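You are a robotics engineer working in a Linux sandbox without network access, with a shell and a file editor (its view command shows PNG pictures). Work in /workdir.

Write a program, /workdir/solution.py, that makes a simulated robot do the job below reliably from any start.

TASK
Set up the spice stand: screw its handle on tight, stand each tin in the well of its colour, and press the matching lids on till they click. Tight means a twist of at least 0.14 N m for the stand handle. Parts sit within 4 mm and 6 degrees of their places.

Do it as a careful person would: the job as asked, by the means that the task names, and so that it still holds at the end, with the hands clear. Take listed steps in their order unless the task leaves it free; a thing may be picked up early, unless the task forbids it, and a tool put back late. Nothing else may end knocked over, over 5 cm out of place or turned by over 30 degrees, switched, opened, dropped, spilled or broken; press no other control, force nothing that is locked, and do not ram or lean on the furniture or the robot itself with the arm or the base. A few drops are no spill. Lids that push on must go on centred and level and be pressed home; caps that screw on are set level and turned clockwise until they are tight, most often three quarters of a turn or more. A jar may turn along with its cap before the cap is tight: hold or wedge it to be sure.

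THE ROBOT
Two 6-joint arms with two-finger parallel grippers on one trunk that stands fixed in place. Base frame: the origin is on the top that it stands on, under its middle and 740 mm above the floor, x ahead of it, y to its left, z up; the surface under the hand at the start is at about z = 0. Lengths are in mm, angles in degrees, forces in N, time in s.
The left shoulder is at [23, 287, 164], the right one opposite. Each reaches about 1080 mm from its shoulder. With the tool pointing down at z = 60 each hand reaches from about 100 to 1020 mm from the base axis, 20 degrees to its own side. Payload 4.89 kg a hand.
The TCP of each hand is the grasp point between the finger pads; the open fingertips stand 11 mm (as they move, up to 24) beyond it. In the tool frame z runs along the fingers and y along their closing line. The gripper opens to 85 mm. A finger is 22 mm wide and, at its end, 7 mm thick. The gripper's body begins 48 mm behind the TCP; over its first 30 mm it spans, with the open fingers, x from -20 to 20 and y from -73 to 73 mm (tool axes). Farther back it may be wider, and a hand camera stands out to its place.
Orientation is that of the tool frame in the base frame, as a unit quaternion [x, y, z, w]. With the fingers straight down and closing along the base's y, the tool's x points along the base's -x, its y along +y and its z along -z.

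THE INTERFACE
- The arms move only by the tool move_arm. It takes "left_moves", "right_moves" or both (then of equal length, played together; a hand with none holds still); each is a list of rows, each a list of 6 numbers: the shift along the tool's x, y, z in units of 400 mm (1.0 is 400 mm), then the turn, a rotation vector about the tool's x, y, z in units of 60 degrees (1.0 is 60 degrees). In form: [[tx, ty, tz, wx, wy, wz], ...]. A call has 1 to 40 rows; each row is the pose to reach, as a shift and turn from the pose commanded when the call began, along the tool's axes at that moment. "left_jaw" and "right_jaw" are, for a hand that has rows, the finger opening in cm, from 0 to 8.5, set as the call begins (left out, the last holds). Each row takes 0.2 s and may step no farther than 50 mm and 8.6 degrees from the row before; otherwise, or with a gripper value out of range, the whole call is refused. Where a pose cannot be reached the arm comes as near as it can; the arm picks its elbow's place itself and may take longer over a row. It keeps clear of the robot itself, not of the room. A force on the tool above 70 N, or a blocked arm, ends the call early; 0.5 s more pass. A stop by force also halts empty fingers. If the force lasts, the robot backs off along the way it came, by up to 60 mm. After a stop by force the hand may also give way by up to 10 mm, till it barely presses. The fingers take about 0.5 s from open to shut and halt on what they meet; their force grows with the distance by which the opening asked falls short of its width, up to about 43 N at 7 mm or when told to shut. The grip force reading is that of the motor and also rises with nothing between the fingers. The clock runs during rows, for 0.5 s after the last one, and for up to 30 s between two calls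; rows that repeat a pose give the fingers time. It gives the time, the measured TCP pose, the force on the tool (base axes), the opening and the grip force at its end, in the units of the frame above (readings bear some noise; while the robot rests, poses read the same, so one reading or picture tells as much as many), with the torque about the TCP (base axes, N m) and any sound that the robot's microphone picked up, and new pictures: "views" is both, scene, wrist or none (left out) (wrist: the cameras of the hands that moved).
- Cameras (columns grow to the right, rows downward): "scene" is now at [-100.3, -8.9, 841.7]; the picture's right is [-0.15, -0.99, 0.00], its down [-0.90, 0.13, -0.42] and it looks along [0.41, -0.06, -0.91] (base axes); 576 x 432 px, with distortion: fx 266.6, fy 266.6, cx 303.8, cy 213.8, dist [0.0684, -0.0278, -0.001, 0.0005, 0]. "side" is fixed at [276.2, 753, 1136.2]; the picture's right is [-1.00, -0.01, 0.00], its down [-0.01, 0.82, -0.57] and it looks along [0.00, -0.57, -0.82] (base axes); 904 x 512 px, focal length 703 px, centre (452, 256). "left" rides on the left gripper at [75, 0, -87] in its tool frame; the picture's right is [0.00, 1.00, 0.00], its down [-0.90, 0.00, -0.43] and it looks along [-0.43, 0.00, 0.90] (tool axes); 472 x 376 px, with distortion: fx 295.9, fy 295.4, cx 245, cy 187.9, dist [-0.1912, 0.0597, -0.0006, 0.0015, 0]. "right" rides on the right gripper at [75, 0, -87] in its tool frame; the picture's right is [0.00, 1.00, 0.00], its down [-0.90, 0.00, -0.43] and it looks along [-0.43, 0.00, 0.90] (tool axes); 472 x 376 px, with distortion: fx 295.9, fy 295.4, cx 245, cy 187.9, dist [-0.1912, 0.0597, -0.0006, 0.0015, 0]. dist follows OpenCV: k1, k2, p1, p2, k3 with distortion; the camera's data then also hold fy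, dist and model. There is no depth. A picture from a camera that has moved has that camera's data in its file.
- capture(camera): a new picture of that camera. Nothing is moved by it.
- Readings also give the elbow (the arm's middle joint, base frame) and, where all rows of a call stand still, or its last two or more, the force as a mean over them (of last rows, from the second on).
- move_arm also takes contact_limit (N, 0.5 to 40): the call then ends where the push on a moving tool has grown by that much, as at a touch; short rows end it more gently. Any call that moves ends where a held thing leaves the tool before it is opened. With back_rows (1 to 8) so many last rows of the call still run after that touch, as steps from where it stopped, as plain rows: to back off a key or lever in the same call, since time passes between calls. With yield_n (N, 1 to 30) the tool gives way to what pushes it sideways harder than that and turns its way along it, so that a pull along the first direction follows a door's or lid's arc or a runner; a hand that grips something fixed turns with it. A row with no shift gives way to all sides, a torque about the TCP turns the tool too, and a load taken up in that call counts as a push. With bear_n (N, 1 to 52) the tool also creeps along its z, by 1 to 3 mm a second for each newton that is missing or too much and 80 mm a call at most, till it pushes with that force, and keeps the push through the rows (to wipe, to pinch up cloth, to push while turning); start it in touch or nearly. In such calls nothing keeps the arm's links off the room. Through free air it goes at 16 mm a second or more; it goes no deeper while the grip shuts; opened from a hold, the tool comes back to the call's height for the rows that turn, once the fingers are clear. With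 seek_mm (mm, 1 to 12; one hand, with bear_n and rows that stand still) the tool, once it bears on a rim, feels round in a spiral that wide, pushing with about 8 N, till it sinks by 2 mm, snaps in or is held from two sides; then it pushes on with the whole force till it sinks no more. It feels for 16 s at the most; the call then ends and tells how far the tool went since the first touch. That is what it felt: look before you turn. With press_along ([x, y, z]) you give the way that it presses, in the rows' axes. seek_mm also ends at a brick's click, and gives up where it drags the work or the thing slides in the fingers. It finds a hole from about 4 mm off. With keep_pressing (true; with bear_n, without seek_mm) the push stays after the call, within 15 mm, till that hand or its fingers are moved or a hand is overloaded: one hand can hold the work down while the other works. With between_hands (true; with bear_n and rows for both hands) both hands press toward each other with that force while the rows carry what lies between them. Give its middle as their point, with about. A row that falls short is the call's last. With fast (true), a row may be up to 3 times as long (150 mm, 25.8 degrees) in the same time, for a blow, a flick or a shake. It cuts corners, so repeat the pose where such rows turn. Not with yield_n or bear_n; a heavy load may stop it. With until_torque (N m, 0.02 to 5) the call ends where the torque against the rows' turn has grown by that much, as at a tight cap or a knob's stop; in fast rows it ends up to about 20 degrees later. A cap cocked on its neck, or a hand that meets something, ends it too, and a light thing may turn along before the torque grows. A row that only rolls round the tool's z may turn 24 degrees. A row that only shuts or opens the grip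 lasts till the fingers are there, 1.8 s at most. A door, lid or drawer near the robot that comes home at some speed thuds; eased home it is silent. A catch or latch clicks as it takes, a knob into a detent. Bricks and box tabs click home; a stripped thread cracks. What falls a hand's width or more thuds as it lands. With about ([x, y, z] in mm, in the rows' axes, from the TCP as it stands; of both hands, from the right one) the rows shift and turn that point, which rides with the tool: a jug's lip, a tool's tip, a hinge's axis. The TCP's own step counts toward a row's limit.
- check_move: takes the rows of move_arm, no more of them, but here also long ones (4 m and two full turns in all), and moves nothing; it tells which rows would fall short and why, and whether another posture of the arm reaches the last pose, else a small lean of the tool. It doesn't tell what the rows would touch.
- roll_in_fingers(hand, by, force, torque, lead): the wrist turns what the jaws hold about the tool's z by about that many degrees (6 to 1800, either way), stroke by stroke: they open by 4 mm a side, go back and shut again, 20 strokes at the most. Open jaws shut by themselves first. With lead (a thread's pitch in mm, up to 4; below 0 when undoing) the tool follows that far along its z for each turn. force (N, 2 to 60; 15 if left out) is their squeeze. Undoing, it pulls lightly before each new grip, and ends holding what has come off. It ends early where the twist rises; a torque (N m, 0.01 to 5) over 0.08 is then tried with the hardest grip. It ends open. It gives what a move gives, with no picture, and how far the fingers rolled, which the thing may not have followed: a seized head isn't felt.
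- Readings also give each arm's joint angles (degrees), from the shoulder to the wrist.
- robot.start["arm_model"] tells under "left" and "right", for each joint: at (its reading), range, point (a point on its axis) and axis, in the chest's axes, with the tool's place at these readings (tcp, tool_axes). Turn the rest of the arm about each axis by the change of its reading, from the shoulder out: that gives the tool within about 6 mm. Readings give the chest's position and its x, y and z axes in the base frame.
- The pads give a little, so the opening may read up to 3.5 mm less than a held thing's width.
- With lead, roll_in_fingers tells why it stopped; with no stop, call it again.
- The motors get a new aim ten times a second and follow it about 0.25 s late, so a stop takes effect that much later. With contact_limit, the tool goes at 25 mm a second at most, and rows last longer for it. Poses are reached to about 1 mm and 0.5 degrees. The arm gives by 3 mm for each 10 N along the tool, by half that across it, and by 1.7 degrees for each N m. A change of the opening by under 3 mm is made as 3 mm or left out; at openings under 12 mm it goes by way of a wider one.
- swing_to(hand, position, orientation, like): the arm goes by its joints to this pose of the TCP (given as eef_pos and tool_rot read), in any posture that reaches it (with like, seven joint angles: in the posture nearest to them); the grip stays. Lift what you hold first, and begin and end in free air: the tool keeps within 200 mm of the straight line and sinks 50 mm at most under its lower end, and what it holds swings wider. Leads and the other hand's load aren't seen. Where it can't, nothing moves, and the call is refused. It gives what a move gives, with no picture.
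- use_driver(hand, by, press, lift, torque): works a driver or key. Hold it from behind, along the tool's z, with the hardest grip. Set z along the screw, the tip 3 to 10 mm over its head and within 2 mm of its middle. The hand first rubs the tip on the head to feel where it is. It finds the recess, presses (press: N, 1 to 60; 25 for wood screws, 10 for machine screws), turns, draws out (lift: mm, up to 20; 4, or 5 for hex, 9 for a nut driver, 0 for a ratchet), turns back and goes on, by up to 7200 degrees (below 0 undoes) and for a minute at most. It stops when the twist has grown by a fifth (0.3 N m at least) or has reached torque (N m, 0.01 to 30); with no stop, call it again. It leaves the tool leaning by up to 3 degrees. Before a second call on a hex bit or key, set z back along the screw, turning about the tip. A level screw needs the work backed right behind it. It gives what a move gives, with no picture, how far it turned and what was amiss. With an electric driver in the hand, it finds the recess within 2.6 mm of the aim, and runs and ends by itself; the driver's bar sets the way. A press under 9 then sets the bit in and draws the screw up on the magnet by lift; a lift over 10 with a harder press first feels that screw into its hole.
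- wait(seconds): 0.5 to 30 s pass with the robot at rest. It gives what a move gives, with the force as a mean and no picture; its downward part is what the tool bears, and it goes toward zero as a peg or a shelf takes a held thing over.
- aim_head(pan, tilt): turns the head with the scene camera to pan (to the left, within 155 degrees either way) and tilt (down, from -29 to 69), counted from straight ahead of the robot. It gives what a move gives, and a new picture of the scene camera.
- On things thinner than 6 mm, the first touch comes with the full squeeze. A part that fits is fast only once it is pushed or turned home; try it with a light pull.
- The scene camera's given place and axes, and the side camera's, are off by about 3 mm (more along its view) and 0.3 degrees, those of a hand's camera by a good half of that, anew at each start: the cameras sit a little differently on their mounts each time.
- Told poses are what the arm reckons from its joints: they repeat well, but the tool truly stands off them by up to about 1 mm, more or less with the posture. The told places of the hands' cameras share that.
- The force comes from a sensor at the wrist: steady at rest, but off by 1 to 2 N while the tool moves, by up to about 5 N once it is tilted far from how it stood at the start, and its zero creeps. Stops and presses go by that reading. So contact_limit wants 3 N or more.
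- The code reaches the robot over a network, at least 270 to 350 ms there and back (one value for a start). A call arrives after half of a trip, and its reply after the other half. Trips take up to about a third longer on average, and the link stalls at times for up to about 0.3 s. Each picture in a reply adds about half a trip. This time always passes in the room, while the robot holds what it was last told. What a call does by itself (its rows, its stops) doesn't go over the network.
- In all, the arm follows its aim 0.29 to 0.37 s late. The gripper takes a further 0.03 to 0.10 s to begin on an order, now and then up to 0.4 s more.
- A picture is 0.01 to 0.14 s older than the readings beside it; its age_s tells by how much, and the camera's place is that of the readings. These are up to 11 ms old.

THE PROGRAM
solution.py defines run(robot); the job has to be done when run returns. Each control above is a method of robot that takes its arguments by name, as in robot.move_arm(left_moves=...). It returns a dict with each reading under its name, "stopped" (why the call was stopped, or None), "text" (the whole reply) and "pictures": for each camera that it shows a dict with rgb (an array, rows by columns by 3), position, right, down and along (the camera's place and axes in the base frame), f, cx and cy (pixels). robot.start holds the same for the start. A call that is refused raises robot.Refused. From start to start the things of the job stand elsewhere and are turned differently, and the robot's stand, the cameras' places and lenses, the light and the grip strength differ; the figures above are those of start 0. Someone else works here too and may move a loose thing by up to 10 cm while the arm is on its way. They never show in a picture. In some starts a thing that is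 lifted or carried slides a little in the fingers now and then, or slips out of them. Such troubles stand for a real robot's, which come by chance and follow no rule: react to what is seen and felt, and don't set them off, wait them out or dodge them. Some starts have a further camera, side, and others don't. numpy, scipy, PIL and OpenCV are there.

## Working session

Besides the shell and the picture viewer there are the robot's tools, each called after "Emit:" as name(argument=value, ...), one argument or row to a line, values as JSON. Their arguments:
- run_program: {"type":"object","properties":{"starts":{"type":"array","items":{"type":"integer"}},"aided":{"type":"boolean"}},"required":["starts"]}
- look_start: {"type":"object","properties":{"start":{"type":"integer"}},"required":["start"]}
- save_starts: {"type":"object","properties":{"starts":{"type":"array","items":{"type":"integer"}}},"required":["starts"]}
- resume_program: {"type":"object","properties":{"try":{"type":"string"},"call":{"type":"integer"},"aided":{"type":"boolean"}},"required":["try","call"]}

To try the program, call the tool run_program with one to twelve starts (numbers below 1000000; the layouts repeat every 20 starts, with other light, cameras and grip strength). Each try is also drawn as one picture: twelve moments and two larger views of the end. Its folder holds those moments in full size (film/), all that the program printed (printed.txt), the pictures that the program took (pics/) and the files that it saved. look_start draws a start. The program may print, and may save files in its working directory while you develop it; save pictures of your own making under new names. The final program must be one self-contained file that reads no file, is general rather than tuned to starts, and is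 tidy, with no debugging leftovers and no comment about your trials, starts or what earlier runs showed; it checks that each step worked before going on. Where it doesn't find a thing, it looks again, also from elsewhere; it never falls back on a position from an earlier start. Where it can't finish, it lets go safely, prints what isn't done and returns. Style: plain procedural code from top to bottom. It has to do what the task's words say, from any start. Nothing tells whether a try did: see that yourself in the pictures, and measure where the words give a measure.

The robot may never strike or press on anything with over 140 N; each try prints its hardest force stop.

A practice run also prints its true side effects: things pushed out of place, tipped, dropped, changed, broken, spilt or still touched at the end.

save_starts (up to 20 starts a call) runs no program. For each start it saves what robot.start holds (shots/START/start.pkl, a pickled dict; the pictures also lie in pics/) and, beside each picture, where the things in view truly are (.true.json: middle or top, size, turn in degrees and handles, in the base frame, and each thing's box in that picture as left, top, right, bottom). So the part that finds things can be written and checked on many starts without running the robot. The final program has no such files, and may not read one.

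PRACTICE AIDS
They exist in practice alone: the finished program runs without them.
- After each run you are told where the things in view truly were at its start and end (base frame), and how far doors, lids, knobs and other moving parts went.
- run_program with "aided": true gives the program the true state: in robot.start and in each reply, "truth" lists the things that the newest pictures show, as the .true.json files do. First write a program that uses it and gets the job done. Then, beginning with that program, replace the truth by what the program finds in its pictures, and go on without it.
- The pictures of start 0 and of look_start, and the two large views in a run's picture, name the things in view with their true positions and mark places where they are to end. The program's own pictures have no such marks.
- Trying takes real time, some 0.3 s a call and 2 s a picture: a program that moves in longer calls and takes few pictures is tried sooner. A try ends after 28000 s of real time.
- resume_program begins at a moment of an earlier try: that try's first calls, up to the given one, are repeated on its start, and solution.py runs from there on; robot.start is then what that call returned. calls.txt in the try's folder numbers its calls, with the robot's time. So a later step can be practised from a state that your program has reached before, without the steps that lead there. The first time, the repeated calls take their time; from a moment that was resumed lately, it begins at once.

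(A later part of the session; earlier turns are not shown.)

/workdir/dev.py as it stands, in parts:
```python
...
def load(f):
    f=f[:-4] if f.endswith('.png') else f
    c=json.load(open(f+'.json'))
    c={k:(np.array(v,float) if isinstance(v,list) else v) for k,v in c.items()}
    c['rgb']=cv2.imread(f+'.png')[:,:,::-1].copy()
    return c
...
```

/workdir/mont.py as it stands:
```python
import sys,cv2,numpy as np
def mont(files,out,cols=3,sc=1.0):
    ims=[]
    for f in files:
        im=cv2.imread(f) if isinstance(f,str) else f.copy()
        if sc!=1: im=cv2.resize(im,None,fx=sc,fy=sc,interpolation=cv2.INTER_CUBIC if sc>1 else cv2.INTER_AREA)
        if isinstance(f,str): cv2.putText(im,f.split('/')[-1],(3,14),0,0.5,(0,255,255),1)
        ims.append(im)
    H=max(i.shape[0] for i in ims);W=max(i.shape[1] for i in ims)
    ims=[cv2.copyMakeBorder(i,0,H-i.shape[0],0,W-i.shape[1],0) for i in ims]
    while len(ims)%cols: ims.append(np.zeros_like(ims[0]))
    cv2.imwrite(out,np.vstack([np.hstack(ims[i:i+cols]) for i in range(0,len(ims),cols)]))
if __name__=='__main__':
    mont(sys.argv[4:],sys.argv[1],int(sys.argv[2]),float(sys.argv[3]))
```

View /workdir/v/a.png

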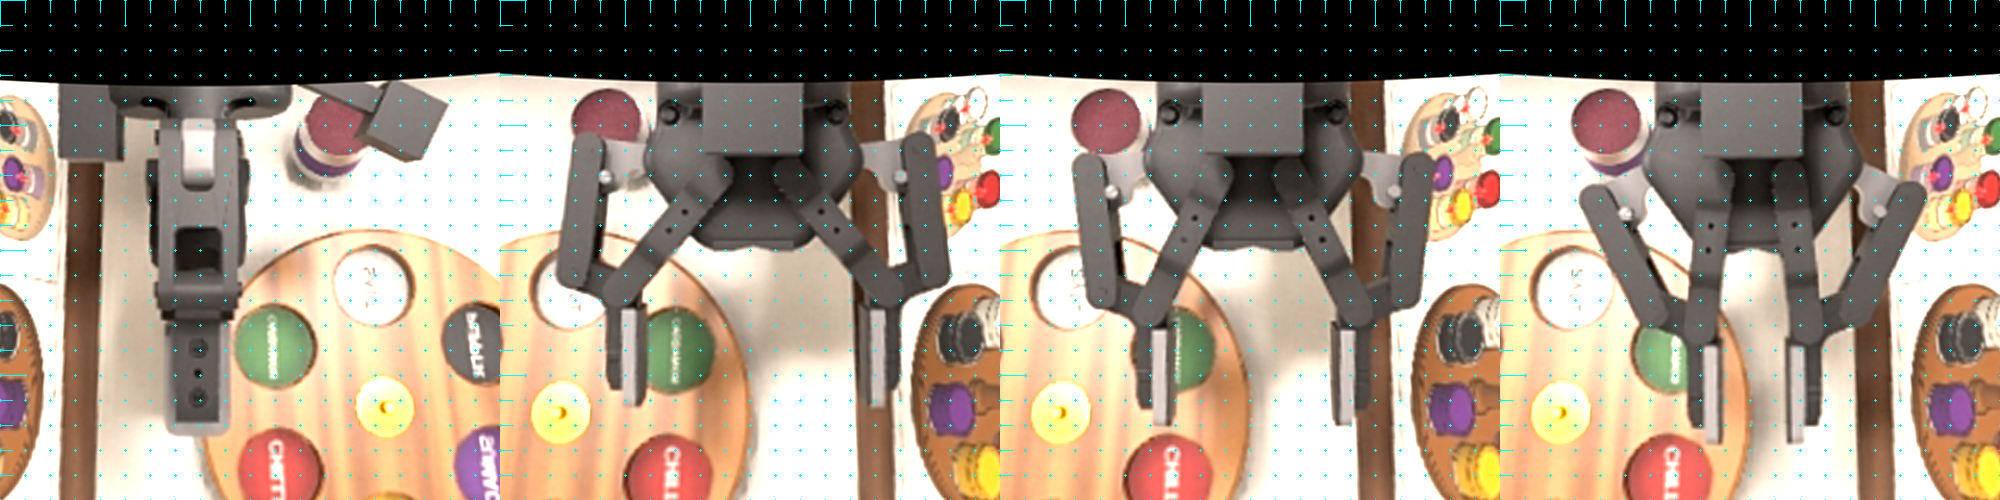

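```bash
cd /workdir; mkdir -p src; cat > src/10_head.py <<'EOF'
"""Set up the spice stand: handle screwed on tight, tins in their wells, lids pressed home.

Lengths are in mm and angles in degrees. A pose is a 4 x 4 matrix in the base frame. Every part is
round, so its pose is the middle of its foot ('at') and the way its axis points ('axis').
"""
import cv2
import numpy as np
from scipy.spatial.transform import Rotation

X, Y, Z = np.eye(3)
COLOURS = ('white', 'green', 'red', 'yellow', 'purple', 'black')

# The parts: outlines as (height, radius).
OUTLINE = {
    'tin': np.array([(0, 23), (52, 23)], float),
    'lid': np.array([(0, 25.5), (14, 25.5)], float),
    'handle': np.array([(0, 16), (9, 16), (17, 12), (46, 10), (62, 11.3), (69, 14.5), (85, 14.5), (93, 9)], float),
}
HEIGHT = {kind: outline[-1, 0] for kind, outline in OUTLINE.items()}
RADIUS = {kind: outline[:, 1].max() for kind, outline in OUTLINE.items()}
STAND_RADIUS, STAND_HEIGHT, STUD_HEIGHT = 108.0, 22.0, 40.0
WELL_RING, WELL_RADIUS, WELL_FLOOR = 72.0, 24.7, 8.0
BOARD_HALF, BOARD_TOP = np.array([150.0, 350.0]), 10.0
LEAFLET_HALF, LEAFLET_TOP, LEAFLET_LEAN, LEAFLET_DEPTH = 210.0, 265.0, 134.0, 193.0

# The robot.
SIDE = {'left': 1, 'right': -1}
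OTHER = {'left': 'right', 'right': 'left'}
SHOULDER = np.array([60.0, 420.0, 163.9])
UPPER_ARM, FOREARM, SIDEWAYS, WRIST, HAND = 425.0, 392.2, 134.0, 100.0, 241.8
CAMERA_AT, CAMERA_LEAN = np.array([75.0, 0.0, -87.0]), 25.6
# Where an idle arm waits: (heading, reach, height).
PARKING = {'left': ((25, 380, 330), (110, 380, 330), (-20, 330, 400)),
           'right': ((-15, 380, 330), (15, 330, 400), (-40, 300, 330))}


# ---------------------------------------------------------------- geometry

def unit(v):
    return v / np.maximum(np.linalg.norm(v, axis=-1, keepdims=True), 1e-9)


def dot(a, b):
    return (a * b).sum(-1)


def angle(a, b):
    return np.degrees(np.arccos(np.clip(dot(unit(a), unit(b)), -1, 1)))


def heading(degrees):
    a = np.radians(degrees)
    return np.stack([np.cos(a), np.sin(a), 0 * a], -1)


def shift(v):
    v = np.asarray(v, float)
    pose = np.tile(np.eye(4), v.shape[:-1] + (1, 1))
    pose[..., :3, 3] = v
    return pose


def turn(axis, degrees):
    vector = np.multiply.outer(np.asarray(degrees, float), axis)
    pose = shift(0 * vector)
    pose[..., :3, :3] = Rotation.from_rotvec(vector, degrees=True).as_matrix()
    return pose


def frame(at, axis):
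    """A pose with z along the axis and y level."""
    y = np.cross(Z, axis)
    y = unit(y) if np.linalg.norm(y) > 1e-3 else Y
    pose = shift(at)
    pose[:3, :3] = np.stack([np.cross(y, axis), y, axis], 1)
    return pose


def apply(pose, points):
    return np.asarray(points, float) @ np.swapaxes(pose[..., :3, :3], -1, -2) + pose[..., None, :3, 3]


def difference(a, b):
    """The shift and the rotation vector that lead from pose a to pose b, along the axes of a."""
    d = np.linalg.inv(a) @ b
    return d[..., :3, 3], Rotation.from_matrix(d[..., :3, :3]).as_rotvec(degrees=True)


def middle(part):
    return part['at'] + part['axis'] * HEIGHT[part['kind']] / 2


def moved(pose, part):
    return dict(part, at=apply(pose, [part['at']])[0], axis=pose[:3, :3] @ part['axis'])


def rod(a, b, radius=0.0, coat=0.0):
    """A solid: the cylinder from a to b with a rounded coat all over it."""
    a, b = np.broadcast_arrays(np.asarray(a, float), np.asarray(b, float))
    half = np.linalg.norm(b - a, axis=-1, keepdims=True) / 2
    return np.concatenate([(a + b) / 2, unit(b - a), half, half * 0 + radius, half * 0 + coat], -1)


def gap_to_rods(points, rods):
    """The distance from each point (..., n, 3) to the nearest of the rods (..., k, 9); negative inside."""
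    d = points[..., :, None, :] - rods[..., None, :, :3]
    along = dot(d, rods[..., None, :, 3:6])
    out = np.sqrt(np.maximum(dot(d, d) - along ** 2, 0)) - rods[..., None, :, 7]
    along = np.abs(along) - rods[..., None, :, 6]
    gap = np.minimum(np.maximum(along, out), 0) + np.hypot(np.maximum(along, 0), np.maximum(out, 0))
    return (gap - rods[..., None, :, 8]).min(-1)


def part_rods(part, coat=0.0):
    outline = OUTLINE[part['kind']]
    return [rod(part['at'] + part['axis'] * h0, part['at'] + part['axis'] * h1, max(r0, r1), coat)
            for (h0, r0), (h1, r1) in zip(outline, outline[1:])]


def in_plan(thing, points):
    """Points in the axes of the stand, the board or the leaflet."""
    return (np.asarray(points, float) - thing['at']) @ turn(Z, thing['yaw'])[:3, :3]


def well(stand, colour):
    """The middle of a well's floor."""
    return stand['at'] + WELL_RING * heading(stand['yaw'] - 60 * COLOURS.index(colour)) + WELL_FLOOR * Z


def gap_to_board(board, points):
    """The level distance to the board's edge; negative over the board."""
    return (np.abs(in_plan(board, points)[..., :2]) - BOARD_HALF).max(-1)


def ground(job, points):
    return np.where(gap_to_board(job['board'], points) < 0, BOARD_TOP, 0.0)


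def gap_to_leaflet(leaflet, points):
    x, y, z = np.moveaxis(in_plan(leaflet, points), -1, 0)
    front = (z * LEAFLET_LEAN - x * LEAFLET_TOP) / np.hypot(LEAFLET_LEAN, LEAFLET_TOP)
    return np.maximum.reduce([front, np.abs(y) - leaflet['half'], z - LEAFLET_TOP])


EOF
cat > src/20_arm.py <<'EOF'
# ---------------------------------------------------------------- the arms

def joints_for(hand, poses):
    """Heading, shoulder, elbow, wrist pitch, wrist bend and roll (radians) for tool poses; nan where out of range."""
    side = SIDE[hand]
    x, z = poses[..., :3, 0], poses[..., :3, 2]
    wrist = poses[..., :3, 3] - HAND * z - SHOULDER * [1, side, 1]
    with np.errstate(invalid='ignore'):
        swing = np.arctan2(wrist[..., 1], wrist[..., 0]) + side * np.arcsin(SIDEWAYS / np.hypot(wrist[..., 0], wrist[..., 1]))
        ahead = heading(np.degrees(swing))
        across = np.cross(Z, ahead)
        link = unit(np.cross(z, across))
        out, up = dot(wrist - WRIST * link, ahead), (wrist - WRIST * link)[..., 2]
        elbow = np.arccos((out ** 2 + up ** 2 - UPPER_ARM ** 2 - FOREARM ** 2) / (2 * UPPER_ARM * FOREARM))
        shoulder = np.arctan2(out, up) - np.arctan2(FOREARM * np.sin(elbow), UPPER_ARM + FOREARM * np.cos(elbow))
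        pitch = np.arctan2(-link[..., 2], dot(link, ahead))
        bend = np.arcsin(dot(z, across))
        roll = np.arctan2(dot(x, np.cross(link, z)), -dot(x, link))
    joints = np.stack([swing, shoulder, elbow, pitch, bend, roll], -1)
    limited = np.degrees(np.stack([swing, shoulder, elbow, shoulder + elbow - pitch, bend, roll], -1))
    good = ((limited > [-165, -90, 15, -60, -68, -171]) & (limited < [165, 105, 161, 265, 68, 171])).all(-1)
    return np.where(good[..., None], joints, np.nan)


def arm_chain(hand, joints):
    """The tool poses for these joints, and the arm's links as rods from the foot to the wrist."""
    swing, shoulder, elbow, pitch, bend, roll = (joints[..., k, None] for k in range(6))
    ahead = heading(np.degrees(swing[..., 0]))
    across = np.cross(Z, ahead)
    inward = -SIDE[hand] * across
    base = SHOULDER * [1, SIDE[hand], 1] + 0 * ahead
    knee = base + UPPER_ARM * (np.sin(shoulder) * ahead + np.cos(shoulder) * Z)
    first = knee + FOREARM * (np.sin(shoulder + elbow) * ahead + np.cos(shoulder + elbow) * Z)
    second = first + SIDEWAYS * inward
    link = np.cos(pitch) * ahead - np.sin(pitch) * Z
    third = second + WRIST * link
    z = np.cos(bend) * np.cross(across, link) + np.sin(bend) * across
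    x = np.sin(roll) * np.cross(link, z) - np.cos(roll) * link
    poses = shift(third + HAND * z)
    poses[..., :3, :3] = np.stack([x, np.cross(z, x), z], -1)
    links = [(base * [1, 1, 0], base + 15 * Z, 70), (base, base + 150 * inward, 64),
             (base + 138 * inward, knee + 138 * inward, 54), (knee, knee + 150 * inward, 62), (knee, first, 42),
             (first - 20 * inward, second, 43), (second - 20 * link, third, 43), (third - 20 * z, third + 115 * z, 43)]
    return poses, np.stack([rod(a, b, 0, coat) for a, b, coat in links], -2)


def fingertip(opening):
    """How far the fingertips stand beyond the TCP at this opening."""
    return 57.15 * np.sqrt(1 - (opening / 114.3 - 0.094) ** 2) - 32.4


def hand_balls(opening):
    """The gripper and its camera as balls (x, y, z, radius) in the tool frame."""
    y, tip = opening / 2, fingertip(opening)
    finger = [(x, y + out, tip - 1, 1) for x in (-10, 0, 10) for out in (1, 6)]
    finger += [(x, y + 7, tip - back, 7) for x in (-4, 4) for back in (13, 23, 33)]
    finger += [(x, y + out, tip - back, 10) for x in (-8, 8) for out, back in ((10, 46), (24, 55))]
    finger += [(0, y / 2 + 42, tip - 76, 17), (0, 58, tip - 98, 17), (0, 22, -70, 23)]
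    body = [(0, 0, -112, 42), (-44, 0, -102, 24), (55, 0, -112, 16), (81, 0, -101, 22)]
    return np.array(finger + [(x, -out, z, r) for x, out, z, r in finger] + body, float)


def part_balls(part):
    """Balls (x, y, z, radius) that outline a part."""
    ring = heading(np.arange(0, 360, 45))
    points = np.vstack([ring * (r - 2) + Z * np.clip(h, 2, HEIGHT[part['kind']] - 2) for h, r in OUTLINE[part['kind']][[0, -1]]])
    return np.c_[apply(frame(part['at'], part['axis']), points), np.full(len(points), 2.0)]


def arm_rods(hand, pose, opening=85.0):
    """A whole arm as rods, for the other arm to keep clear of."""
    links = arm_chain(hand, joints_for(hand, pose))[1]
    y, tip = opening / 2, fingertip(opening)
    spans = [((0, -52, -75), (0, 52, -75), 26), ((-44, 0, -102), (81, 0, -101), 24),
             ((0, y + 7, tip - 8), (0, y + 18, -45), 15), ((0, -y - 7, tip - 8), (0, -y - 18, -45), 15)]
    return np.vstack([links] + [rod(*apply(pose, [a, b]), 0, coat) for a, b, coat in spans])


def parking_pose(hand, number):
    swing, reach, height = PARKING[hand][number]
    spot = shift(SHOULDER * [1, SIDE[hand], 0]) @ turn(Z, swing) @ shift([reach, -SIDE[hand] * SIDEWAYS, height])
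    return spot @ turn(Y, 180)


def fixed_rods(job):
    """The camera post between the arms, and whatever else was seen lying about."""
    post = [rod((0, 0, 0), (0, 0, 70), 56, 8), rod((-70, 0, 105), (60, 0, 105), 0, 45), rod((-10, 0, 110), (-160, 0, 850), 0, 45)]
    return post + job['clutter']


def stand_rods(job, coat=0.0):
    at = job['stand']['at']
    return [rod(at, at + STAND_HEIGHT * Z, STAND_RADIUS, coat), rod(at, at + STUD_HEIGHT * Z, 4, coat)]


def clearance(job, hand, poses, opening, skip=(), load=None, other=None):
    """The least room that the arm has at each of the poses; below 0 it is too near something or can't get there."""
    poses = np.asarray(poses)
    joints = joints_for(hand, poses)
    room = np.full(len(poses), -999.0)
    good = np.flatnonzero(np.isfinite(joints).all(-1))
    things = fixed_rods(job) + (stand_rods(job, 2) if job['stand'] and 'stand' not in skip else [])
    things += [r for name, part in job['parts'].items() if name not in skip for r in part_rods(part, 3)]
    other = arm_rods(OTHER[hand], tool_pose(job, OTHER[hand]) if other is None else other)
    other[:, 8] += 15
    things = np.vstack(things + [other])
    own = hand_balls(opening) if load is None else np.vstack([hand_balls(opening), part_balls(load)])
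    for k in range(0, len(good), 200):
        chunk = good[k:k + 200]
        links = arm_chain(hand, joints[chunk])[1]
        outer = links[:, 4:]
        spine = outer[..., None, :3] + outer[..., None, 3:6] * outer[..., None, 6:7] * np.linspace(-1, 1, 5)[:, None]
        points = np.concatenate([apply(poses[chunk], own[:, :3]), spine.reshape(len(chunk), -1, 3)], 1)
        radii = np.r_[own[:, 3], np.repeat(outer[0, :, 8], 5)]
        x, y, z = np.moveaxis(points - job['board']['at'], -1, 0)
        gaps = np.minimum.reduce([gap_to_rods(points, things), gap_to_leaflet(job['leaflet'], points) - 8,
                                  345 - x, y + 750, np.maximum(70 - x, 690 - z)]) - radii
        beyond = np.r_[:len(own), len(own) + 10:len(radii)]
        gaps[:, beyond] = np.minimum(gaps[:, beyond], gap_to_rods(points[:, beyond], links[:, :3]) - radii[beyond] - 10)
        gaps[:, :len(own)] = np.minimum(gaps[:, :len(own)], gap_to_rods(points[:, :len(own)], links[:, 4:5]) - own[:, 3] - 10)
        above = np.minimum(z, np.maximum(z - BOARD_TOP, gap_to_board(job['board'], points))) - radii * np.where(radii > 12, 1.2, 1)
        above = above[:, np.r_[:len(hand_balls(opening)), len(own):len(radii)]].min(-1) - 1.5
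        room[chunk] = np.minimum(gaps.min(-1), np.where(above < 0, above, 999))
    return room


# ---------------------------------------------------------------- moving

def tool_pose(job, hand):
    pose = shift(job['now'][hand + '_eef_pos'])
    pose[:3, :3] = Rotation.from_quat(job['now'][hand + '_tool_rot']).as_matrix()
    return pose


def opening_of(job, hand):
    return job['now'][hand + '_gripper_width']


def line(a, b, step=40.0):
    """Poses along the straight way from a to b, a row apart."""
    way, spin = difference(a, b)
    count = int(max(np.linalg.norm(way) / step, np.linalg.norm(spin) / 7.5)) + 1
    share = np.arange(1, count + 1) / count
    return a @ shift(np.outer(share, way)) @ turn(spin, share)


def sweep(hand, a, b):
    """Poses on the way from a to b when the joints turn evenly, a row apart."""
    first, last = joints_for(hand, a), joints_for(hand, b)
    if not np.isfinite(first + last).all():
        return line(a, b)
    poses = arm_chain(hand, np.linspace(first, last, 200))[0]
    way, spin = difference(poses[:-1], poses[1:])
    cost = np.r_[0, np.cumsum(np.maximum(np.linalg.norm(way, axis=1) / 40, np.linalg.norm(spin, axis=1) / 7.5) + 1e-9)]
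    share = np.interp(np.linspace(0, cost[-1], int(cost[-1]) + 2)[1:], cost, np.linspace(0, 1, 200))
    return arm_chain(hand, first + np.outer(share, last - first))[0]


def rows_for(start, poses):
    way, spin = difference(start, np.asarray(poses))
    return np.c_[way / 400, spin / 60].tolist()


def move(job, hand, poses, opening=None, **options):
    """Go through the poses. Returns why the move was stopped, or None."""
    if opening is not None:
        options[hand + '_jaw'] = float(np.clip(opening / 10, 0, 8.5))
    poses = list(poses)
    while poses:
        start = tool_pose(job, hand)
        poses = list(line(start, poses[0], 48.0)) + poses[1:] if len(line(start, poses[0], 48.0)) > 1 else poses
        job['now'] = job['robot'].move_arm(**{hand + '_moves': rows_for(start, poses[:40])}, **options)
        if job['now']['stopped']:
            return job['now']['stopped']
        poses = poses[40:]
    return None


def slide(job, hand, goal, step=40.0, **options):
    return move(job, hand, line(tool_pose(job, hand), goal, step), **options)


def set_jaw(job, hand, opening):
    return move(job, hand, [tool_pose(job, hand)] * 2, opening)


def is_at(job, hand, goal):
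    way, spin = difference(tool_pose(job, hand), goal)
    return np.linalg.norm(way) < 3 and np.linalg.norm(spin) < 2


def route(job, hand, goal, opening, skip=(), load=None):
    """The lowest way over to the goal that has room: up, across and down. None if there is none."""
    start = tool_pose(job, hand)
    ends = clearance(job, hand, [start, goal], opening, skip, load).min()
    best, most = None, min(ends, 0) - 2
    for height, pull in ((0, 0), (130, 0), (170, 0), (220, 0), (280, 0), (340, 0), (280, 0.5), (340, 0.8)):
        a, b = (shift(Z * max(height - pose[2, 3], 0)) @ pose for pose in (start, goal))
        stops = [a, b]
        if pull:
            via = parking_pose(hand, 0)
            via[:3, 3] = (1 - pull) * (a + b)[:3, 3] / 2 + pull * np.array([360, 250 * SIDE[hand], height])
            stops = [a, via, b]
        legs = [sweep(hand, p, q) for p, q in zip(stops, stops[1:])]
        legs = [line(start, a)] * bool(a[2, 3] > start[2, 3]) + legs + [line(b, goal)] * bool(b[2, 3] > goal[2, 3])
        path = np.concatenate(legs)
        room = clearance(job, hand, path, opening, skip, load).min()
        if room > most and not falls_short(job, hand, path):
            best, most = path, room
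            if room >= min(ends - 1, 25):
                break
    return best


def falls_short(job, hand, path):
    """Ask the robot whether its own body is in the way."""
    some = path[np.unique(np.linspace(0, len(path) - 1, 40).round().astype(int))]
    try:
        reply = job['robot'].check_move(**{hand + '_moves': rows_for(tool_pose(job, hand), some)})
    except job['robot'].Refused:
        return True
    return 'would fall short' in reply['text']


def travel(job, hand, goal, opening=None, skip=(), load=None):
    """Take the hand over to the goal. Returns whether it got there."""
    if is_at(job, hand, goal) and opening is None:
        return True
    path = route(job, hand, goal, max(opening or 0, opening_of(job, hand)), skip, load)
    if path is None or move(job, hand, path, opening):
        return False
    return is_at(job, hand, goal)


EOF
cat > /tmp/t.py <<'EOF'
import sys,pickle
exec(open('src/10_head.py').read()+open('src/20_arm.py').read())
for s in (0,3,7):
    d=pickle.load(open(f'shots/{s}/start.pkl','rb')); job={'now':d}
    for h in SIDE:
        T=tool_pose(job,h); q=joints_for(h,T); print(np.degrees(q).round(1),d[h+'_joint angles'],np.abs(arm_chain(h,q)[0]-T).max())
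T=shift([400,-20,180])@turn(X,-60)@turn(Y,180)@turn(Z,40)@turn(X,10)
q=joints_for('left',T);print(np.degrees(q),np.abs(arm_chain('left',q)[0]-T).max())
for h in SIDE:
    for k in range(3): print(parking_pose(h,k)[:3,3].round(),np.degrees(joints_for(h,parking_pose(h,k))).round())
print([fingertip(w) for w in (85,62,51,46,24,0)])
EOF
python3 /tmp/t.py
```

```text
[-15.4   6.1  89.3  -0.1  -0.1 -15.5] [15.4, 6.1, 0.0, 89.2, 95.5, 90.0, 15.5] 2.2737367544323206e-13
[-4.800e+00 -1.380e+01  1.064e+02 -1.000e-01  0.000e+00 -4.800e+00] [-4.9, -13.8, 0.0, 106.3, 92.7, 90.0, -4.9] 5.684341886080802e-14
[-7.9 -1.3 99.6 -0.   0.  -7.9] [7.9, -1.3, 0.0, 99.5, 98.3, 90.0, 7.9] 1.1368683772161603e-13
[14.2 11.8 80.4 -0.   0.  14.2] [14.2, 11.8, 0.0, 80.3, 92.1, 90.0, 14.2] 5.684341886080802e-14
[-5.400e+00 -3.400e+00  1.039e+02  1.000e-01 -1.000e-01 -5.300e+00] [5.4, -3.4, 0.0, 103.8, 100.4, 89.9, 5.4] 1.1368683772161603e-13
[ 9.  14.8 80.6 -0.   0.   8.8] [9.0, 14.9, 0.0, 80.5, 95.4, 90.0, 8.9] 5.684341886080802e-14
[-12.37314386  12.94090278 134.24328431 -13.12854569 -67.21173024
  22.74985597] 5.684341886080802e-14
[461. 459. 330.] [ 25. -15. 106.  -0.  -0.   0.]
[ 56. 823. 330.] [110. -15. 106.  -0.   0.  -0.]
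[324. 181. 400.] [-20. -21.  99.  -0.   0.   0.]
[ 462. -389.  330.] [-15. -15. 106.  -0.   0.  -0.]
[ 344. -205.  400.] [ 15. -21.  99.  -0.   0.   0.]
[ 376. -510.  330.] [-40. -27. 113.  -0.  -0.   0.]
[np.float64(11.04699692257222), np.float64(18.681633113967685), np.float64(21.08822432638796), np.float64(21.963403513669014), np.float64(24.364367710651017), np.float64(24.496951074640194)]
```

```bash
cd /workdir; cat > src/40_plan.py <<'EOF'
# ---------------------------------------------------------------- choosing poses

def ranked(job, hands, stages, cost, skip=(), load=None):
    """Candidates, best first, as (hand, where the other arm waits, number). Each stage is (poses, opening)."""
    found = []
    for rank, hand in enumerate(hands):
        roll = np.abs(joints_for(hand, stages[0][0]) - joints_for(hand, tool_pose(job, hand)))[:, 5]
        for spot in range(len(PARKING[hand])):
            room = np.full(len(cost), 15.0)
            for poses, opening in stages:
                alive = np.flatnonzero(room > 0)
                room[alive] = np.minimum(room[alive], clearance(job, hand, poses[alive], opening, skip, load,
                                                                parking_pose(OTHER[hand], spot)))
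            score = room - cost - np.nan_to_num(roll) - 5 * rank - 2 * (spot > 0)
            found += [(score[k], hand, spot, k) for k in np.flatnonzero(room > 0)]
            if room.max() >= 15:
                break
        if found and max(found)[0] > 10:
            break
    return [entry[1:] for entry in sorted(found, reverse=True)]


def park(job, hand, spot=0):
    return travel(job, hand, parking_pose(hand, spot))


def make_way(job, hand, spot):
    """Send the other arm to its waiting place; this hand steps back first if it is in the way."""
    return park(job, OTHER[hand], spot) or (park(job, hand) and park(job, OTHER[hand], spot))


def grasps(part, slant, spins):
    """Tool poses that hold the part, the tool slanted from the part's axis with the camera toward its top."""
    kind = part['kind']
    height, beyond = GRIP_ON_TOP[kind] if slant == 0 else GRIP_ASKEW[kind]
    grip = shift(Z * height) @ turn(Y, 180 + slant) @ shift(Z * (beyond - fingertip(grip_width(kind, slant))))
    return frame(part['at'], part['axis']) @ turn(Z, spins) @ grip


def grip_width(kind, slant):
    height = (GRIP_ON_TOP[kind] if slant == 0 else GRIP_ASKEW[kind])[0]
    return 2 * np.interp(height, *OUTLINE[kind].T)


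GRIP_ON_TOP = {'tin': (38, 11), 'lid': (8, 5.5), 'handle': (78, 13)}
GRIP_ASKEW = {'tin': (28, 12), 'lid': (8, 0), 'handle': (44, 6)}
EOF
cat > src/exp1.py <<'EOF'
import time
def truth_world(job):
    T={t['name']:t for t in job['now']['truth']}
    job['T']=T
    for n,t in T.items():
        c=np.array(t['centre'],float)
        if n=='spice stand': job['stand']={'at':c-20*Z,'yaw':t['yaw']+180}
        elif n=='white prep board': job['board']={'at':c-5*Z,'yaw':t['yaw']+90}
        elif n=='spice stand leaflet': job['leaflet']={'at':c*[1,1,0]-96.5*X,'yaw':t['yaw']+90,'half':210}
        elif n.endswith('spice tin'): job['parts'][n.split()[0]+' tin']={'kind':'tin','at':c-26*Z,'axis':Z}
        elif n.endswith('lid'): job['parts'][n.split()[0]+' lid']={'kind':'lid','at':c-7*Z,'axis':Z}
def st(job,h,tag,*names):
    r=job['now']
    print(tag,'t',r['t'],'pos',r[h+'_eef_pos'],'F',r[h+'_wrist_force'],'M',r[h+'_moment'],'w',r[h+'_gripper_width'],r[h+'_grip_force'],'stop',r['stopped'],{k:v for k,v in r.items() if not k.startswith(('left','right','chest','head')) and k not in('t','text','stopped','truth','pictures')},[(t['name'],t['centre'],t['yaw'],t['tilt']) for t in r.get('truth',[]) if t['name'] in names])
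def grab(job,hands,name,slant):
    part=job['parts'][name]; G=grasps(part,slant,np.arange(0,360,15.)); w=grip_width(part['kind'],slant)
    H=G@shift(-80*Z)
    t=time.time(); rk=ranked(job,hands,[(G,w+16),(G,w),(H,w+16)],np.zeros(len(G)),skip=[name]); print(name,rk[:5],len(rk),time.time()-t)
    for hand,spot,k in rk[:4]:
        if make_way(job,hand,spot) and travel(job,hand,H[k],w+16): break
    job['robot'].capture(camera=hand)
    slide(job,hand,G[k]@shift(-20*Z)); slide(job,hand,G[k],contact_limit=6); st(job,hand,'down')
    job['robot'].capture(camera=hand)
    set_jaw(job,hand,0); st(job,hand,'shut')
    load=moved(np.linalg.inv(tool_pose(job,hand)),part); del job['parts'][name]
    slide(job,hand,shift(70*Z)@tool_pose(job,hand),views='wrist'); st(job,hand,'lift','stand handle',name.replace(' tin',' spice tin').replace(' lid',' tin lid'))
    return hand,load
def placings(load,ats,spins):
    return np.concatenate([shift(a)@turn(Z,spins)@np.linalg.inv(frame(load['at'],load['axis'])) for a in ats])
def bring(job,hand,load,ats,hover=25,skip=()):
    P=placings(load,ats,np.arange(0,360,15.)); w=opening_of(job,hand)
    t=time.time(); rk=ranked(job,[hand],[(P,w+10),(shift(Z*hover)@P,w+10)],np.zeros(len(P)),skip=skip); print(rk[:5],len(rk),time.time()-t)
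    for hand,spot,k in rk[:4]:
        if make_way(job,hand,spot) and travel(job,hand,shift(Z*hover)@P[k],load=load): break
    job['robot'].capture(camera=hand)
    return P[k]
def newjob(robot):
    job={'robot':robot,'now':robot.start,'parts':{},'clutter':[rod((288,-614,0),(288,-614,70),110)],'stand':None}
    truth_world(job); return job
EOF
cat > src/run.py <<'EOF'
def run(robot):
    job=newjob(robot)
    a=np.array([0,np.sin(np.radians(83)),np.cos(np.radians(83))])
    job['parts']['handle']={'kind':'handle','at':np.array([249,-416,21])-46.5*a,'axis':a}
    park(job,'left');park(job,'right')
    hand,load=grab(job,['right','left'],'handle',60)
    spots=[np.array([x,y,0.]) for x in range(400,600,50) for y in (-450,-500)]
    P=bring(job,hand,load,spots)
    slide(job,hand,shift(-5*Z)@P,contact_limit=4); st(job,hand,'touch','stand handle')
    job['parts']['handle']=moved(P,load)
    set_jaw(job,hand,45); slide(job,hand,tool_pose(job,hand)@shift(-80*Z),views='wrist'); st(job,hand,'away','stand handle')
    t=[t for t in job['now']['truth'] if t['name']=='stand handle'][0]
    job['parts']['handle']={'kind':'handle','at':np.array(t['centre'])-46.5*Z,'axis':Z}
    hand,load=grab(job,['right','left'],'handle',0)
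    P=bring(job,hand,load,[job['stand']['at']+22*Z],hover=30)
    for k in range(14):
        s=slide(job,hand,shift((20-2*k)*Z)@P,contact_limit=4); st(job,hand,'in %d'%(20-2*k),'stand handle')
        if s: break
    robot.capture(camera=hand)
EOF
cat src/10_head.py src/20_arm.py src/40_plan.py src/exp1.py src/run.py > solution.py
cat > last.sh <<'EOF'
d=$(ls -d /workdir/runs/* | tail -${1:-1} | head -1); echo $d
EOF
```

```text
(no output)
```

Emit:
run_program(
  starts=[0],
  aided=true,
)

```text
start 0: the program ran to its end; ended at 54 s after 39 calls; force stops 0; side effects: tins handle is still touched; picture: runs/005_start0/film.png
truly, at the start (base frame, mm): spice stand middle [290.0, -36.0, 30.0], turned -91.0 degrees; yellow spice tin middle [426.0, 317.0, 32.0], turned -115.0 degrees; red spice tin middle [296.0, 299.0, 36.0], turned -108.0 degrees; green spice tin middle [376.0, 215.0, 36.0], turned -50.0 degrees; white spice tin middle [119.0, 196.0, 23.0], turned 96.0 degrees; black spice tin middle [393.0, 115.0, 36.0], turned -119.0 degrees; purple spice tin middle [313.0, 131.0, 36.0], turned -91.0 degrees; yellow tin lid middle [382.0, -390.0, 17.0], turned -73.0 degrees; red tin lid middle [468.0, -341.0, 14.0], turned 44.0 degrees; green tin lid middle [337.0, -205.0, 17.0], turned 13.0 degrees; white tin lid middle [431.0, -219.0, 17.0], turned 98.0 degrees; black tin lid middle [226.0, -292.0, 17.0], turned 31.0 degrees; purple tin lid middle [309.0, -296.0, 17.0], turned 89.0 degrees; stand handle middle [249.0, -416.0, 21.0], turned -156.0 degrees; spice stand leaflet middle [581.0, -29.0, 133.0], turned -91.0 degrees; white prep board middle [311.0, -49.0, 5.0], turned -91.0 degrees
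truly, at the end (base frame, mm): spice stand middle [290.0, -36.0, 30.0], turned -91.0 degrees; yellow spice tin middle [426.0, 317.0, 32.0], turned -115.0 degrees; red spice tin middle [296.0, 299.0, 36.0], turned -108.0 degrees; green spice tin middle [376.0, 215.0, 36.0], turned -50.0 degrees; white spice tin middle [119.0, 196.0, 23.0], turned 96.0 degrees; black spice tin middle [393.0, 115.0, 36.0], turned -119.0 degrees; purple spice tin middle [313.0, 131.0, 36.0], turned -91.0 degrees; yellow tin lid middle [382.0, -390.0, 17.0], turned -73.0 degrees; red tin lid middle [468.0, -341.0, 14.0], turned 44.0 degrees; green tin lid middle [337.0, -205.0, 17.0], turned 13.0 degrees; white tin lid middle [431.0, -219.0, 17.0], turned 98.0 degrees; black tin lid middle [226.0, -292.0, 17.0], turned 31.0 degrees; purple tin lid middle [309.0, -296.0, 17.0], turned 89.0 degrees; stand handle middle [290.0, -36.0, 86.0], turned -101.0 degrees; white prep board middle [311.0, -49.0, 5.0], turned -91.0 degrees; spice stand leaflet middle [581.0, -29.0, 133.0], turned -91.0 degrees
 row 1 (right hand)': "the force on the tool changed by as much as was asked; the commanded pose now lies on the row's line, as far along as the tool got"} [('stand handle', [550.0, -450.0, 47.0], -165.0, 0)]
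away t 26.8 pos [489.2, -510.4, 93.7] F [-0.5, 0.3, 1.4] M [-0.13, 0.11, -0.1] w 45.6 0.0 stop None {} [('stand handle', [550.0, -450.0, 47.0], -165.0, 0)]
handle [('right', 0, np.int64(19)), ('right', 0, np.int64(18)), ('right', 0, np.int64(20)), ('right', 0, np.int64(17)), ('right', 0, np.int64(21))] 23 0.015825510025024414
down t 35.3 pos [550.4, -450.3, 89.3] F [-0.6, -0.3, -0.1] M [0.03, -0.11, 0.0] w 45.6 0.0 stop None {} []
shut t 37.4 pos [550.3, -450.4, 89.3] F [-0.3, -0.6, 0.0] M [0.09, -0.06, 0.0] w 28.8 42.8 stop None {} []
lift t 38.8 pos [550.5, -450.2, 158.9] F [-0.1, -0.4, -1.0] M [0.05, -0.01, -0.03] w 28.8 43.0 stop None {} [('stand handle', [550.0, -450.0, 116.0], -165.0, 0)]
[('right', 0, np.int64(16)), ('right', 0, np.int64(15)), ('right', 0, np.int64(17)), ('right', 0, np.int64(14)), ('right', 0, np.int64(18))] 22 0.010307073593139648
in 20 t 45.9 pos [290.6, -36.4, 140.3] F [0.0, -0.4, 0.0] M [0.03, -0.03, 0.02] w 28.8 43.2 stop None {} [('stand handle', [290.0, -36.0, 98.0], -102.0, 1)]
in 18 t 47.1 pos [291.0, -35.2, 139.0] F [-0.2, -0.4, -0.2] M [0.05, -0.06, 0.02] w 28.8 42.8 stop None {} [('stand handle', [291.0, -35.0, 96.0], -101.0, 0)]
in 16 t 48.3 pos [290.7, -36.0, 137.0] F [-0.3, 0.0, -0.4] M [0.0, -0.08, 0.02] w 28.8 43.3 stop None {} [('stand handle', [291.0, -36.0, 94.0], -102.0, 0)]
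in 14 t 49.5 pos [289.8, -36.0, 134.7] F [0.2, 0.0, -0.3] M [-0.02, -0.01, 0.0] w 28.8 42.9 stop None {} [('stand handle', [290.0, -36.0, 92.0], -101.0, 0)]
in 12 t 50.7 pos [290.8, -36.3, 132.4] F [-0.6, -0.2, -0.6] M [0.02, -0.12, 0.01] w 28.8 42.7 stop None {} [('stand handle', [291.0, -36.0, 90.0], -102.0, 1)]
in 10 t 52.0 pos [290.4, -36.2, 131.3] F [-0.6, 0.0, -0.2] M [0.02, 0.0, 0.03] w 28.8 42.5 stop None {} [('stand handle', [291.0, -36.0, 89.0], -101.0, 0)]
in 8 t 53.3 pos [290.1, -35.9, 129.1] F [0.2, -0.3, -2.6] M [0.04, 0.0, 0.03] w 28.8 42.9 stop stopped in row 1 (right hand): the force on the tool changed by as much as was asked; the commanded pose now lies on the row's line, as far along as the tool got {'stopped in row 1 (right hand)': "the force on the tool changed by as much as was asked; the commanded pose now lies on the row's line, as far along as the tool got"} [('stand handle', [290.0, -36.0, 86.0], -101.0, 0)]
```

```bash
cd /workdir; d=$(bash last.sh); head -9 $d/printed.txt | cut -c1-330; python3 mont.py v/a.png 4 1 $(ls $d/pics/*.png | grep -v 000_)
```

```text
handle [('right', 0, np.int64(13))] 1 0.007887601852416992
down t 12.3 pos [253.4, -410.9, 37.1] F [0.5, -0.2, -0.5] M [-0.04, 0.06, -0.02] w 36.0 0.1 stop None {} []
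shut t 14.3 pos [253.4, -410.9, 37.2] F [0.3, 0.3, 0.0] M [-0.08, 0.06, -0.01] w 21.1 43.1 stop None {} []
lift t 15.7 pos [252.6, -410.6, 107.2] F [0.2, 0.1, -1.5] M [-0.09, 0.01, 0.0] w 20.9 42.4 stop None {} [('stand handle', [248.0, -416.0, 91.0], -155.0, 83)]
[('right', 0, np.int64(159)), ('right', 0, np.int64(183)), ('right', 0, np.int64(182)), ('right', 0, np.int64(160)), ('right', 0, np.int64(158))] 53 0.04892849922180176
touch t 23.8 pos [539.4, -461.3, 54.4] F [-0.2, 0.9, 2.7] M [-0.13, 0.08, -0.07] w 20.9 43.0 stop stopped in row 1 (right hand): the force on the tool changed by as much as was asked; the commanded pose now lies on the row's line, as far along as the tool got {'stopped in row 1 (right hand)': "the force on the tool changed by as
away t 26.8 pos [489.2, -510.4, 93.7] F [-0.5, 0.3, 1.4] M [-0.13, 0.11, -0.1] w 45.6 0.0 stop None {} [('stand handle', [550.0, -450.0, 47.0], -165.0, 0)]
handle [('right', 0, np.int64(19)), ('right', 0, np.int64(18)), ('right', 0, np.int64(20)), ('right', 0, np.int64(17)), ('right', 0, np.int64(21))] 23 0.015825510025024414
down t 35.3 pos [550.4, -450.3, 89.3] F [-0.6, -0.3, -0.1] M [0.03, -0.11, 0.0] w 45.6 0.0 stop None {} []
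```

View /workdir/v/a.png

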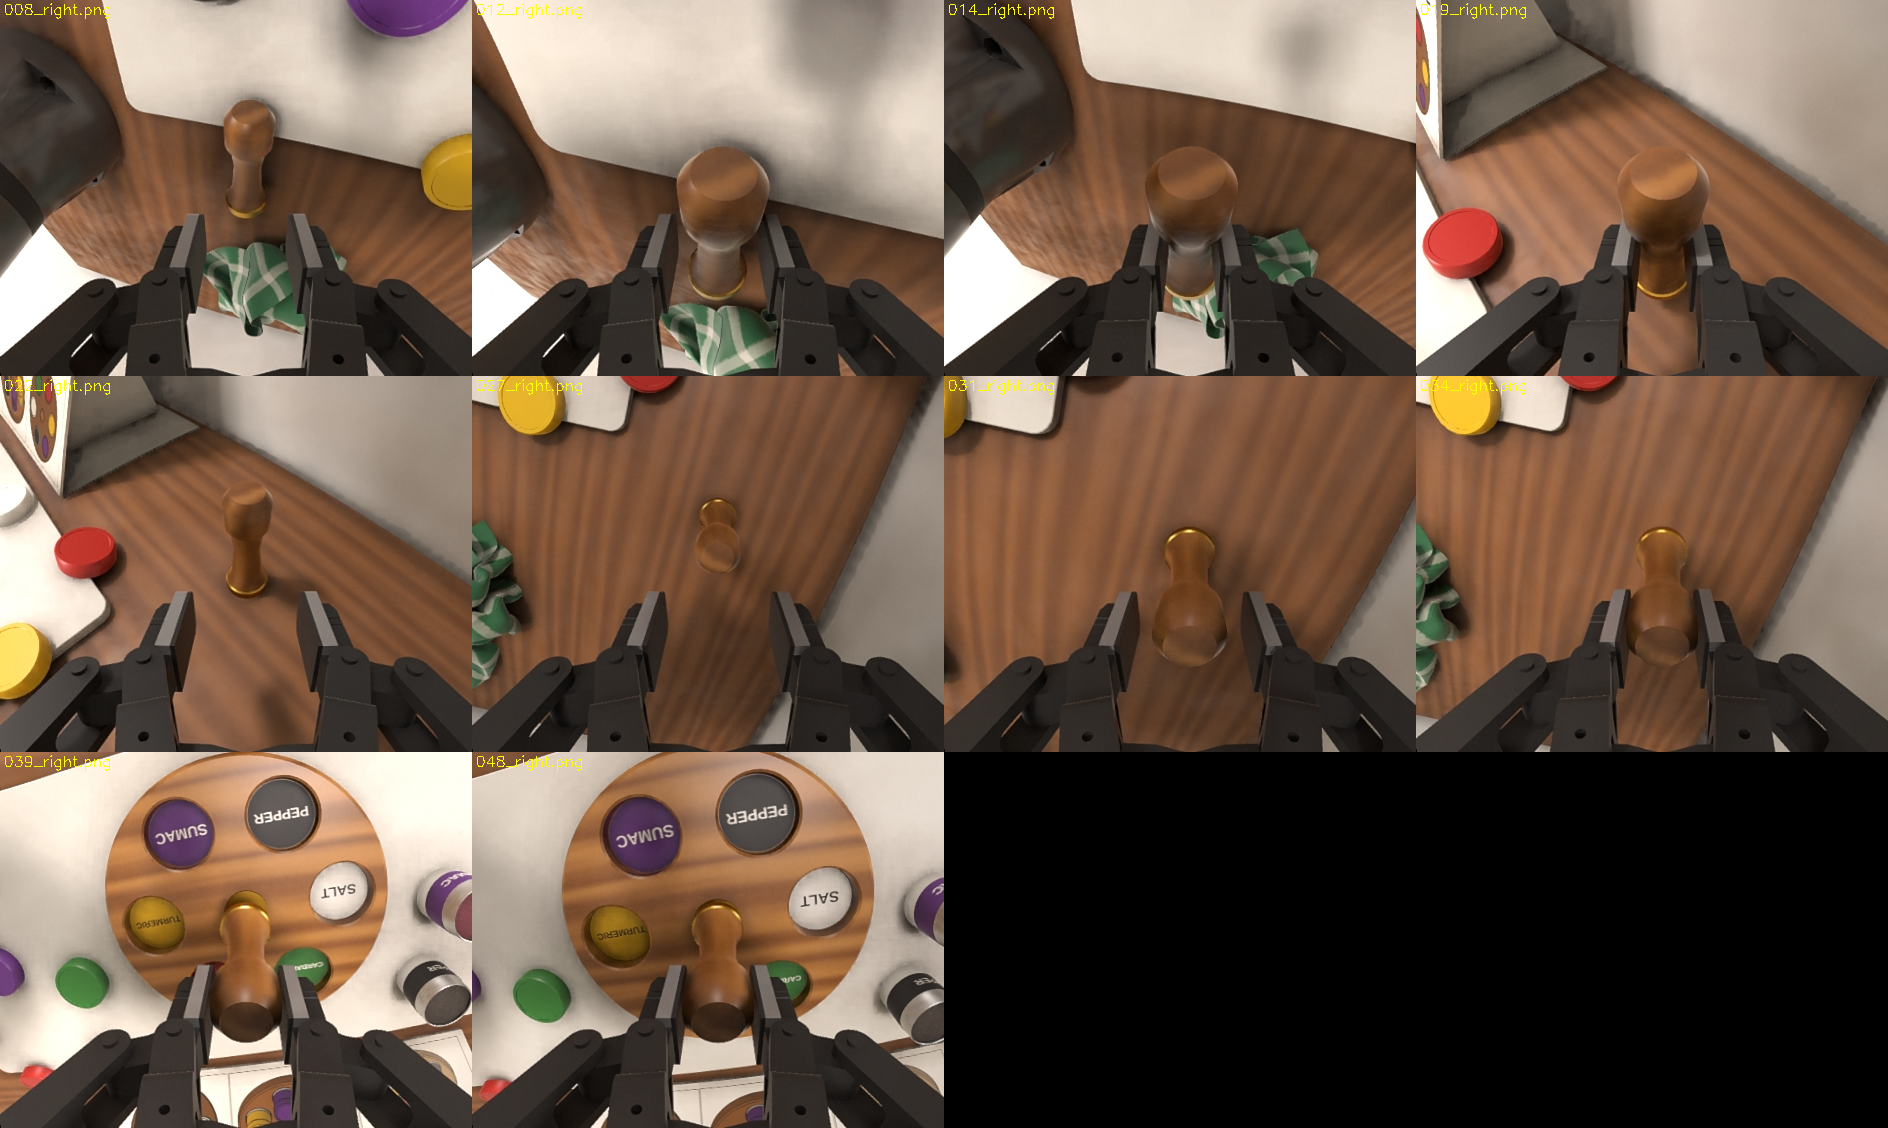

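```bash
cd /workdir; cat > src/run.py <<'EOF'
def run(robot):
    job={'robot':robot,'now':robot.start}
    h='right'
    for k in range(12):
        job['now']=robot.roll_in_fingers(hand=h,by=240,force=20,torque=0.2,lead=1.25)
        st(job,h,'roll','stand handle','spice stand')
        if k==0: print(job['now']['text'])
        if 'tight' in job['now']['text'] or job['now']['stopped']: print(job['now']['text'][-600:]); break
    robot.capture(camera=h)
EOF
cat src/10_head.py src/20_arm.py src/40_plan.py src/exp1.py src/run.py > solution.py
```

```text
(no output)
```

Emit:
resume_program(
  try="005_start0",
  call=39,
  aided=true,
)

```text
start 0: the program ran to its end; ended at 164 s after 6 calls; force stops 0; side effects: none; picture: runs/006_start0/film.png
truly, at the start (base frame, mm): spice stand middle [290.0, -36.0, 30.0], turned -91.0 degrees; yellow spice tin middle [426.0, 317.0, 32.0], turned -115.0 degrees; red spice tin middle [296.0, 299.0, 36.0], turned -108.0 degrees; green spice tin middle [376.0, 215.0, 36.0], turned -50.0 degrees; white spice tin middle [119.0, 196.0, 23.0], turned 96.0 degrees; black spice tin middle [393.0, 115.0, 36.0], turned -119.0 degrees; purple spice tin middle [313.0, 131.0, 36.0], turned -91.0 degrees; yellow tin lid middle [382.0, -390.0, 17.0], turned -73.0 degrees; red tin lid middle [468.0, -341.0, 14.0], turned 44.0 degrees; green tin lid middle [337.0, -205.0, 17.0], turned 13.0 degrees; white tin lid middle [431.0, -219.0, 17.0], turned 98.0 degrees; black tin lid middle [226.0, -292.0, 17.0], turned 31.0 degrees; purple tin lid middle [309.0, -296.0, 17.0], turned 89.0 degrees; stand handle middle [249.0, -416.0, 21.0], turned -156.0 degrees; spice stand leaflet middle [581.0, -29.0, 133.0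], turned -91.0 degrees; white prep board middle [311.0, -49.0, 5.0], turned -91.0 degrees
truly, at the end (base frame, mm): spice stand middle [289.0, -37.0, 30.0], turned -91.0 degrees; yellow spice tin middle [426.0, 318.0, 32.0], turned -115.0 degrees; red spice tin middle [296.0, 299.0, 36.0], turned -108.0 degrees; green spice tin middle [376.0, 215.0, 36.0], turned -50.0 degrees; white spice tin middle [119.0, 196.0, 23.0], turned 96.0 degrees; black spice tin middle [393.0, 115.0, 36.0], turned -119.0 degrees; purple spice tin middle [313.0, 131.0, 36.0], turned -91.0 degrees; yellow tin lid middle [382.0, -390.0, 17.0], turned -73.0 degrees; red tin lid middle [468.0, -341.0, 14.0], turned 44.0 degrees; green tin lid middle [337.0, -205.0, 17.0], turned 13.0 degrees; white tin lid middle [431.0, -219.0, 17.0], turned 98.0 degrees; black tin lid middle [226.0, -292.0, 17.0], turned 31.0 degrees; purple tin lid middle [309.0, -296.0, 17.0], turned 89.0 degrees; stand handle middle [289.0, -37.0, 83.0], turned -115.0 degrees; white prep board middle [311.0, -49.0, 5.0], turned -91.0 degrees; spice stand leaflet middle [581.0, -29.0, 133.0], turned -91.0 degrees
 ('stand handle', [290.0, -36.0, 86.0], 18.0, 0)]
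t: 72.5
left_eef_pos: [461.2, 458.8, 330.0]
left_tool_rot: [-0.216, 0.976, 0.0, -0.001]
left_wrist_force: [1.0, 0.0, 0.2]
left_mean force: [0.57, -0.23, 0.15]
left_moment: [0.01, 0.13, 0.0]
left_gripper_width: 85.2
left_grip_force: 0.0
left_joint angles: [-24.9, -15.2, 0.0, 105.5, 90.2, 90.0, 0.1]
left_elbow: [-38.0, 367.0, 574.0]
right_eef_pos: [289.9, -36.1, 128.5]
right_tool_rot: [0.582, 0.813, 0.003, 0.003]
right_wrist_force: [-0.2, -0.7, 0.4]
right_mean force: [-0.08, -0.49, 0.42]
right_moment: [0.08, -0.06, 0.0]
right_gripper_width: 42.5
right_grip_force: 0.1
right_joint angles: [41.8, 0.1, 0.0, 123.9, 124.4, 90.3, 113.0]
right_elbow: [56.2, -414.1, 589.1]
chest position: [0.0, 0.1, 163.9]
chest axes: [[1.0, 0.0, 0.0], [0.0, 1.0, 0.0], [0.0, 0.0, 1.0]]
head pan, tilt: [-8.4, 65.3]
fingers rolled: 240.0
strokes: 3
roll t 99.8 pos [289.2, -36.3, 127.3] F [-0.3, 0.0, -0.1] M [-0.02, -0.06, 0.01] w 42.5 0.0 stop None {'fingers rolled': 240.0, 'strokes': 3} [('spice stand', [290.0, -36.0, 30.0], -91.0, 0), ('stand handle', [290.0, -36.0, 85.0], 138.0, 0)]
roll t 119.3 pos [289.4, -36.0, 126.3] F [-0.2, -0.1, 0.3] M [0.0, -0.05, -0.01] w 42.5 0.2 stop None {'fingers rolled': 240.0, 'strokes': 3} [('spice stand', [290.0, -36.0, 30.0], -91.0, 0), ('stand handle', [290.0, -36.0, 84.0], -101.0, 0)]
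roll t 138.9 pos [289.0, -36.3, 125.2] F [-0.1, -1.1, 0.2] M [0.14, -0.01, 0.01] w 42.5 0.0 stop None {'fingers rolled': 240.0, 'strokes': 3} [('spice stand', [289.0, -37.0, 30.0], -91.0, 0), ('stand handle', [289.0, -37.0, 83.0], 19.0, 0)]
roll t 163.2 pos [288.9, -36.2, 124.8] F [-0.4, -0.4, -0.4] M [0.03, -0.08, -0.01] w 42.7 0.1 stop the twist at the wrist rose to the torque asked for {'fingers rolled': 141.0, 'strokes': 3} [('spice stand', [289.0, -37.0, 30.0], -91.0, 0), ('stand handle', [289.0, -37.0, 83.0], -115.0, 0)]
.1]
left_elbow: [-38.0, 367.0, 574.0]
right_eef_pos: [288.9, -36.2, 124.8]
right_tool_rot: [-0.211, 0.977, -0.004, 0.005]
right_wrist_force: [-0.4, -0.4, -0.4]
right_mean force: [-0.72, -0.5, -0.24]
right_moment: [0.03, -0.08, -0.01]
right_gripper_width: 42.7
right_grip_force: 0.1
right_joint angles: [42.1, 0.5, 0.0, 124.2, 124.9, 90.8, 17.7]
right_elbow: [58.0, -412.0, 589.2]
chest position: [0.0, 0.1, 163.9]
chest axes: [[1.0, 0.0, 0.0], [0.0, 1.0, 0.0], [0.0, 0.0, 1.0]]
head pan, tilt: [-8.4, 65.3]
fingers rolled: 141.0
strokes: 3
stopped: the twist at the wrist rose to the torque asked for
```

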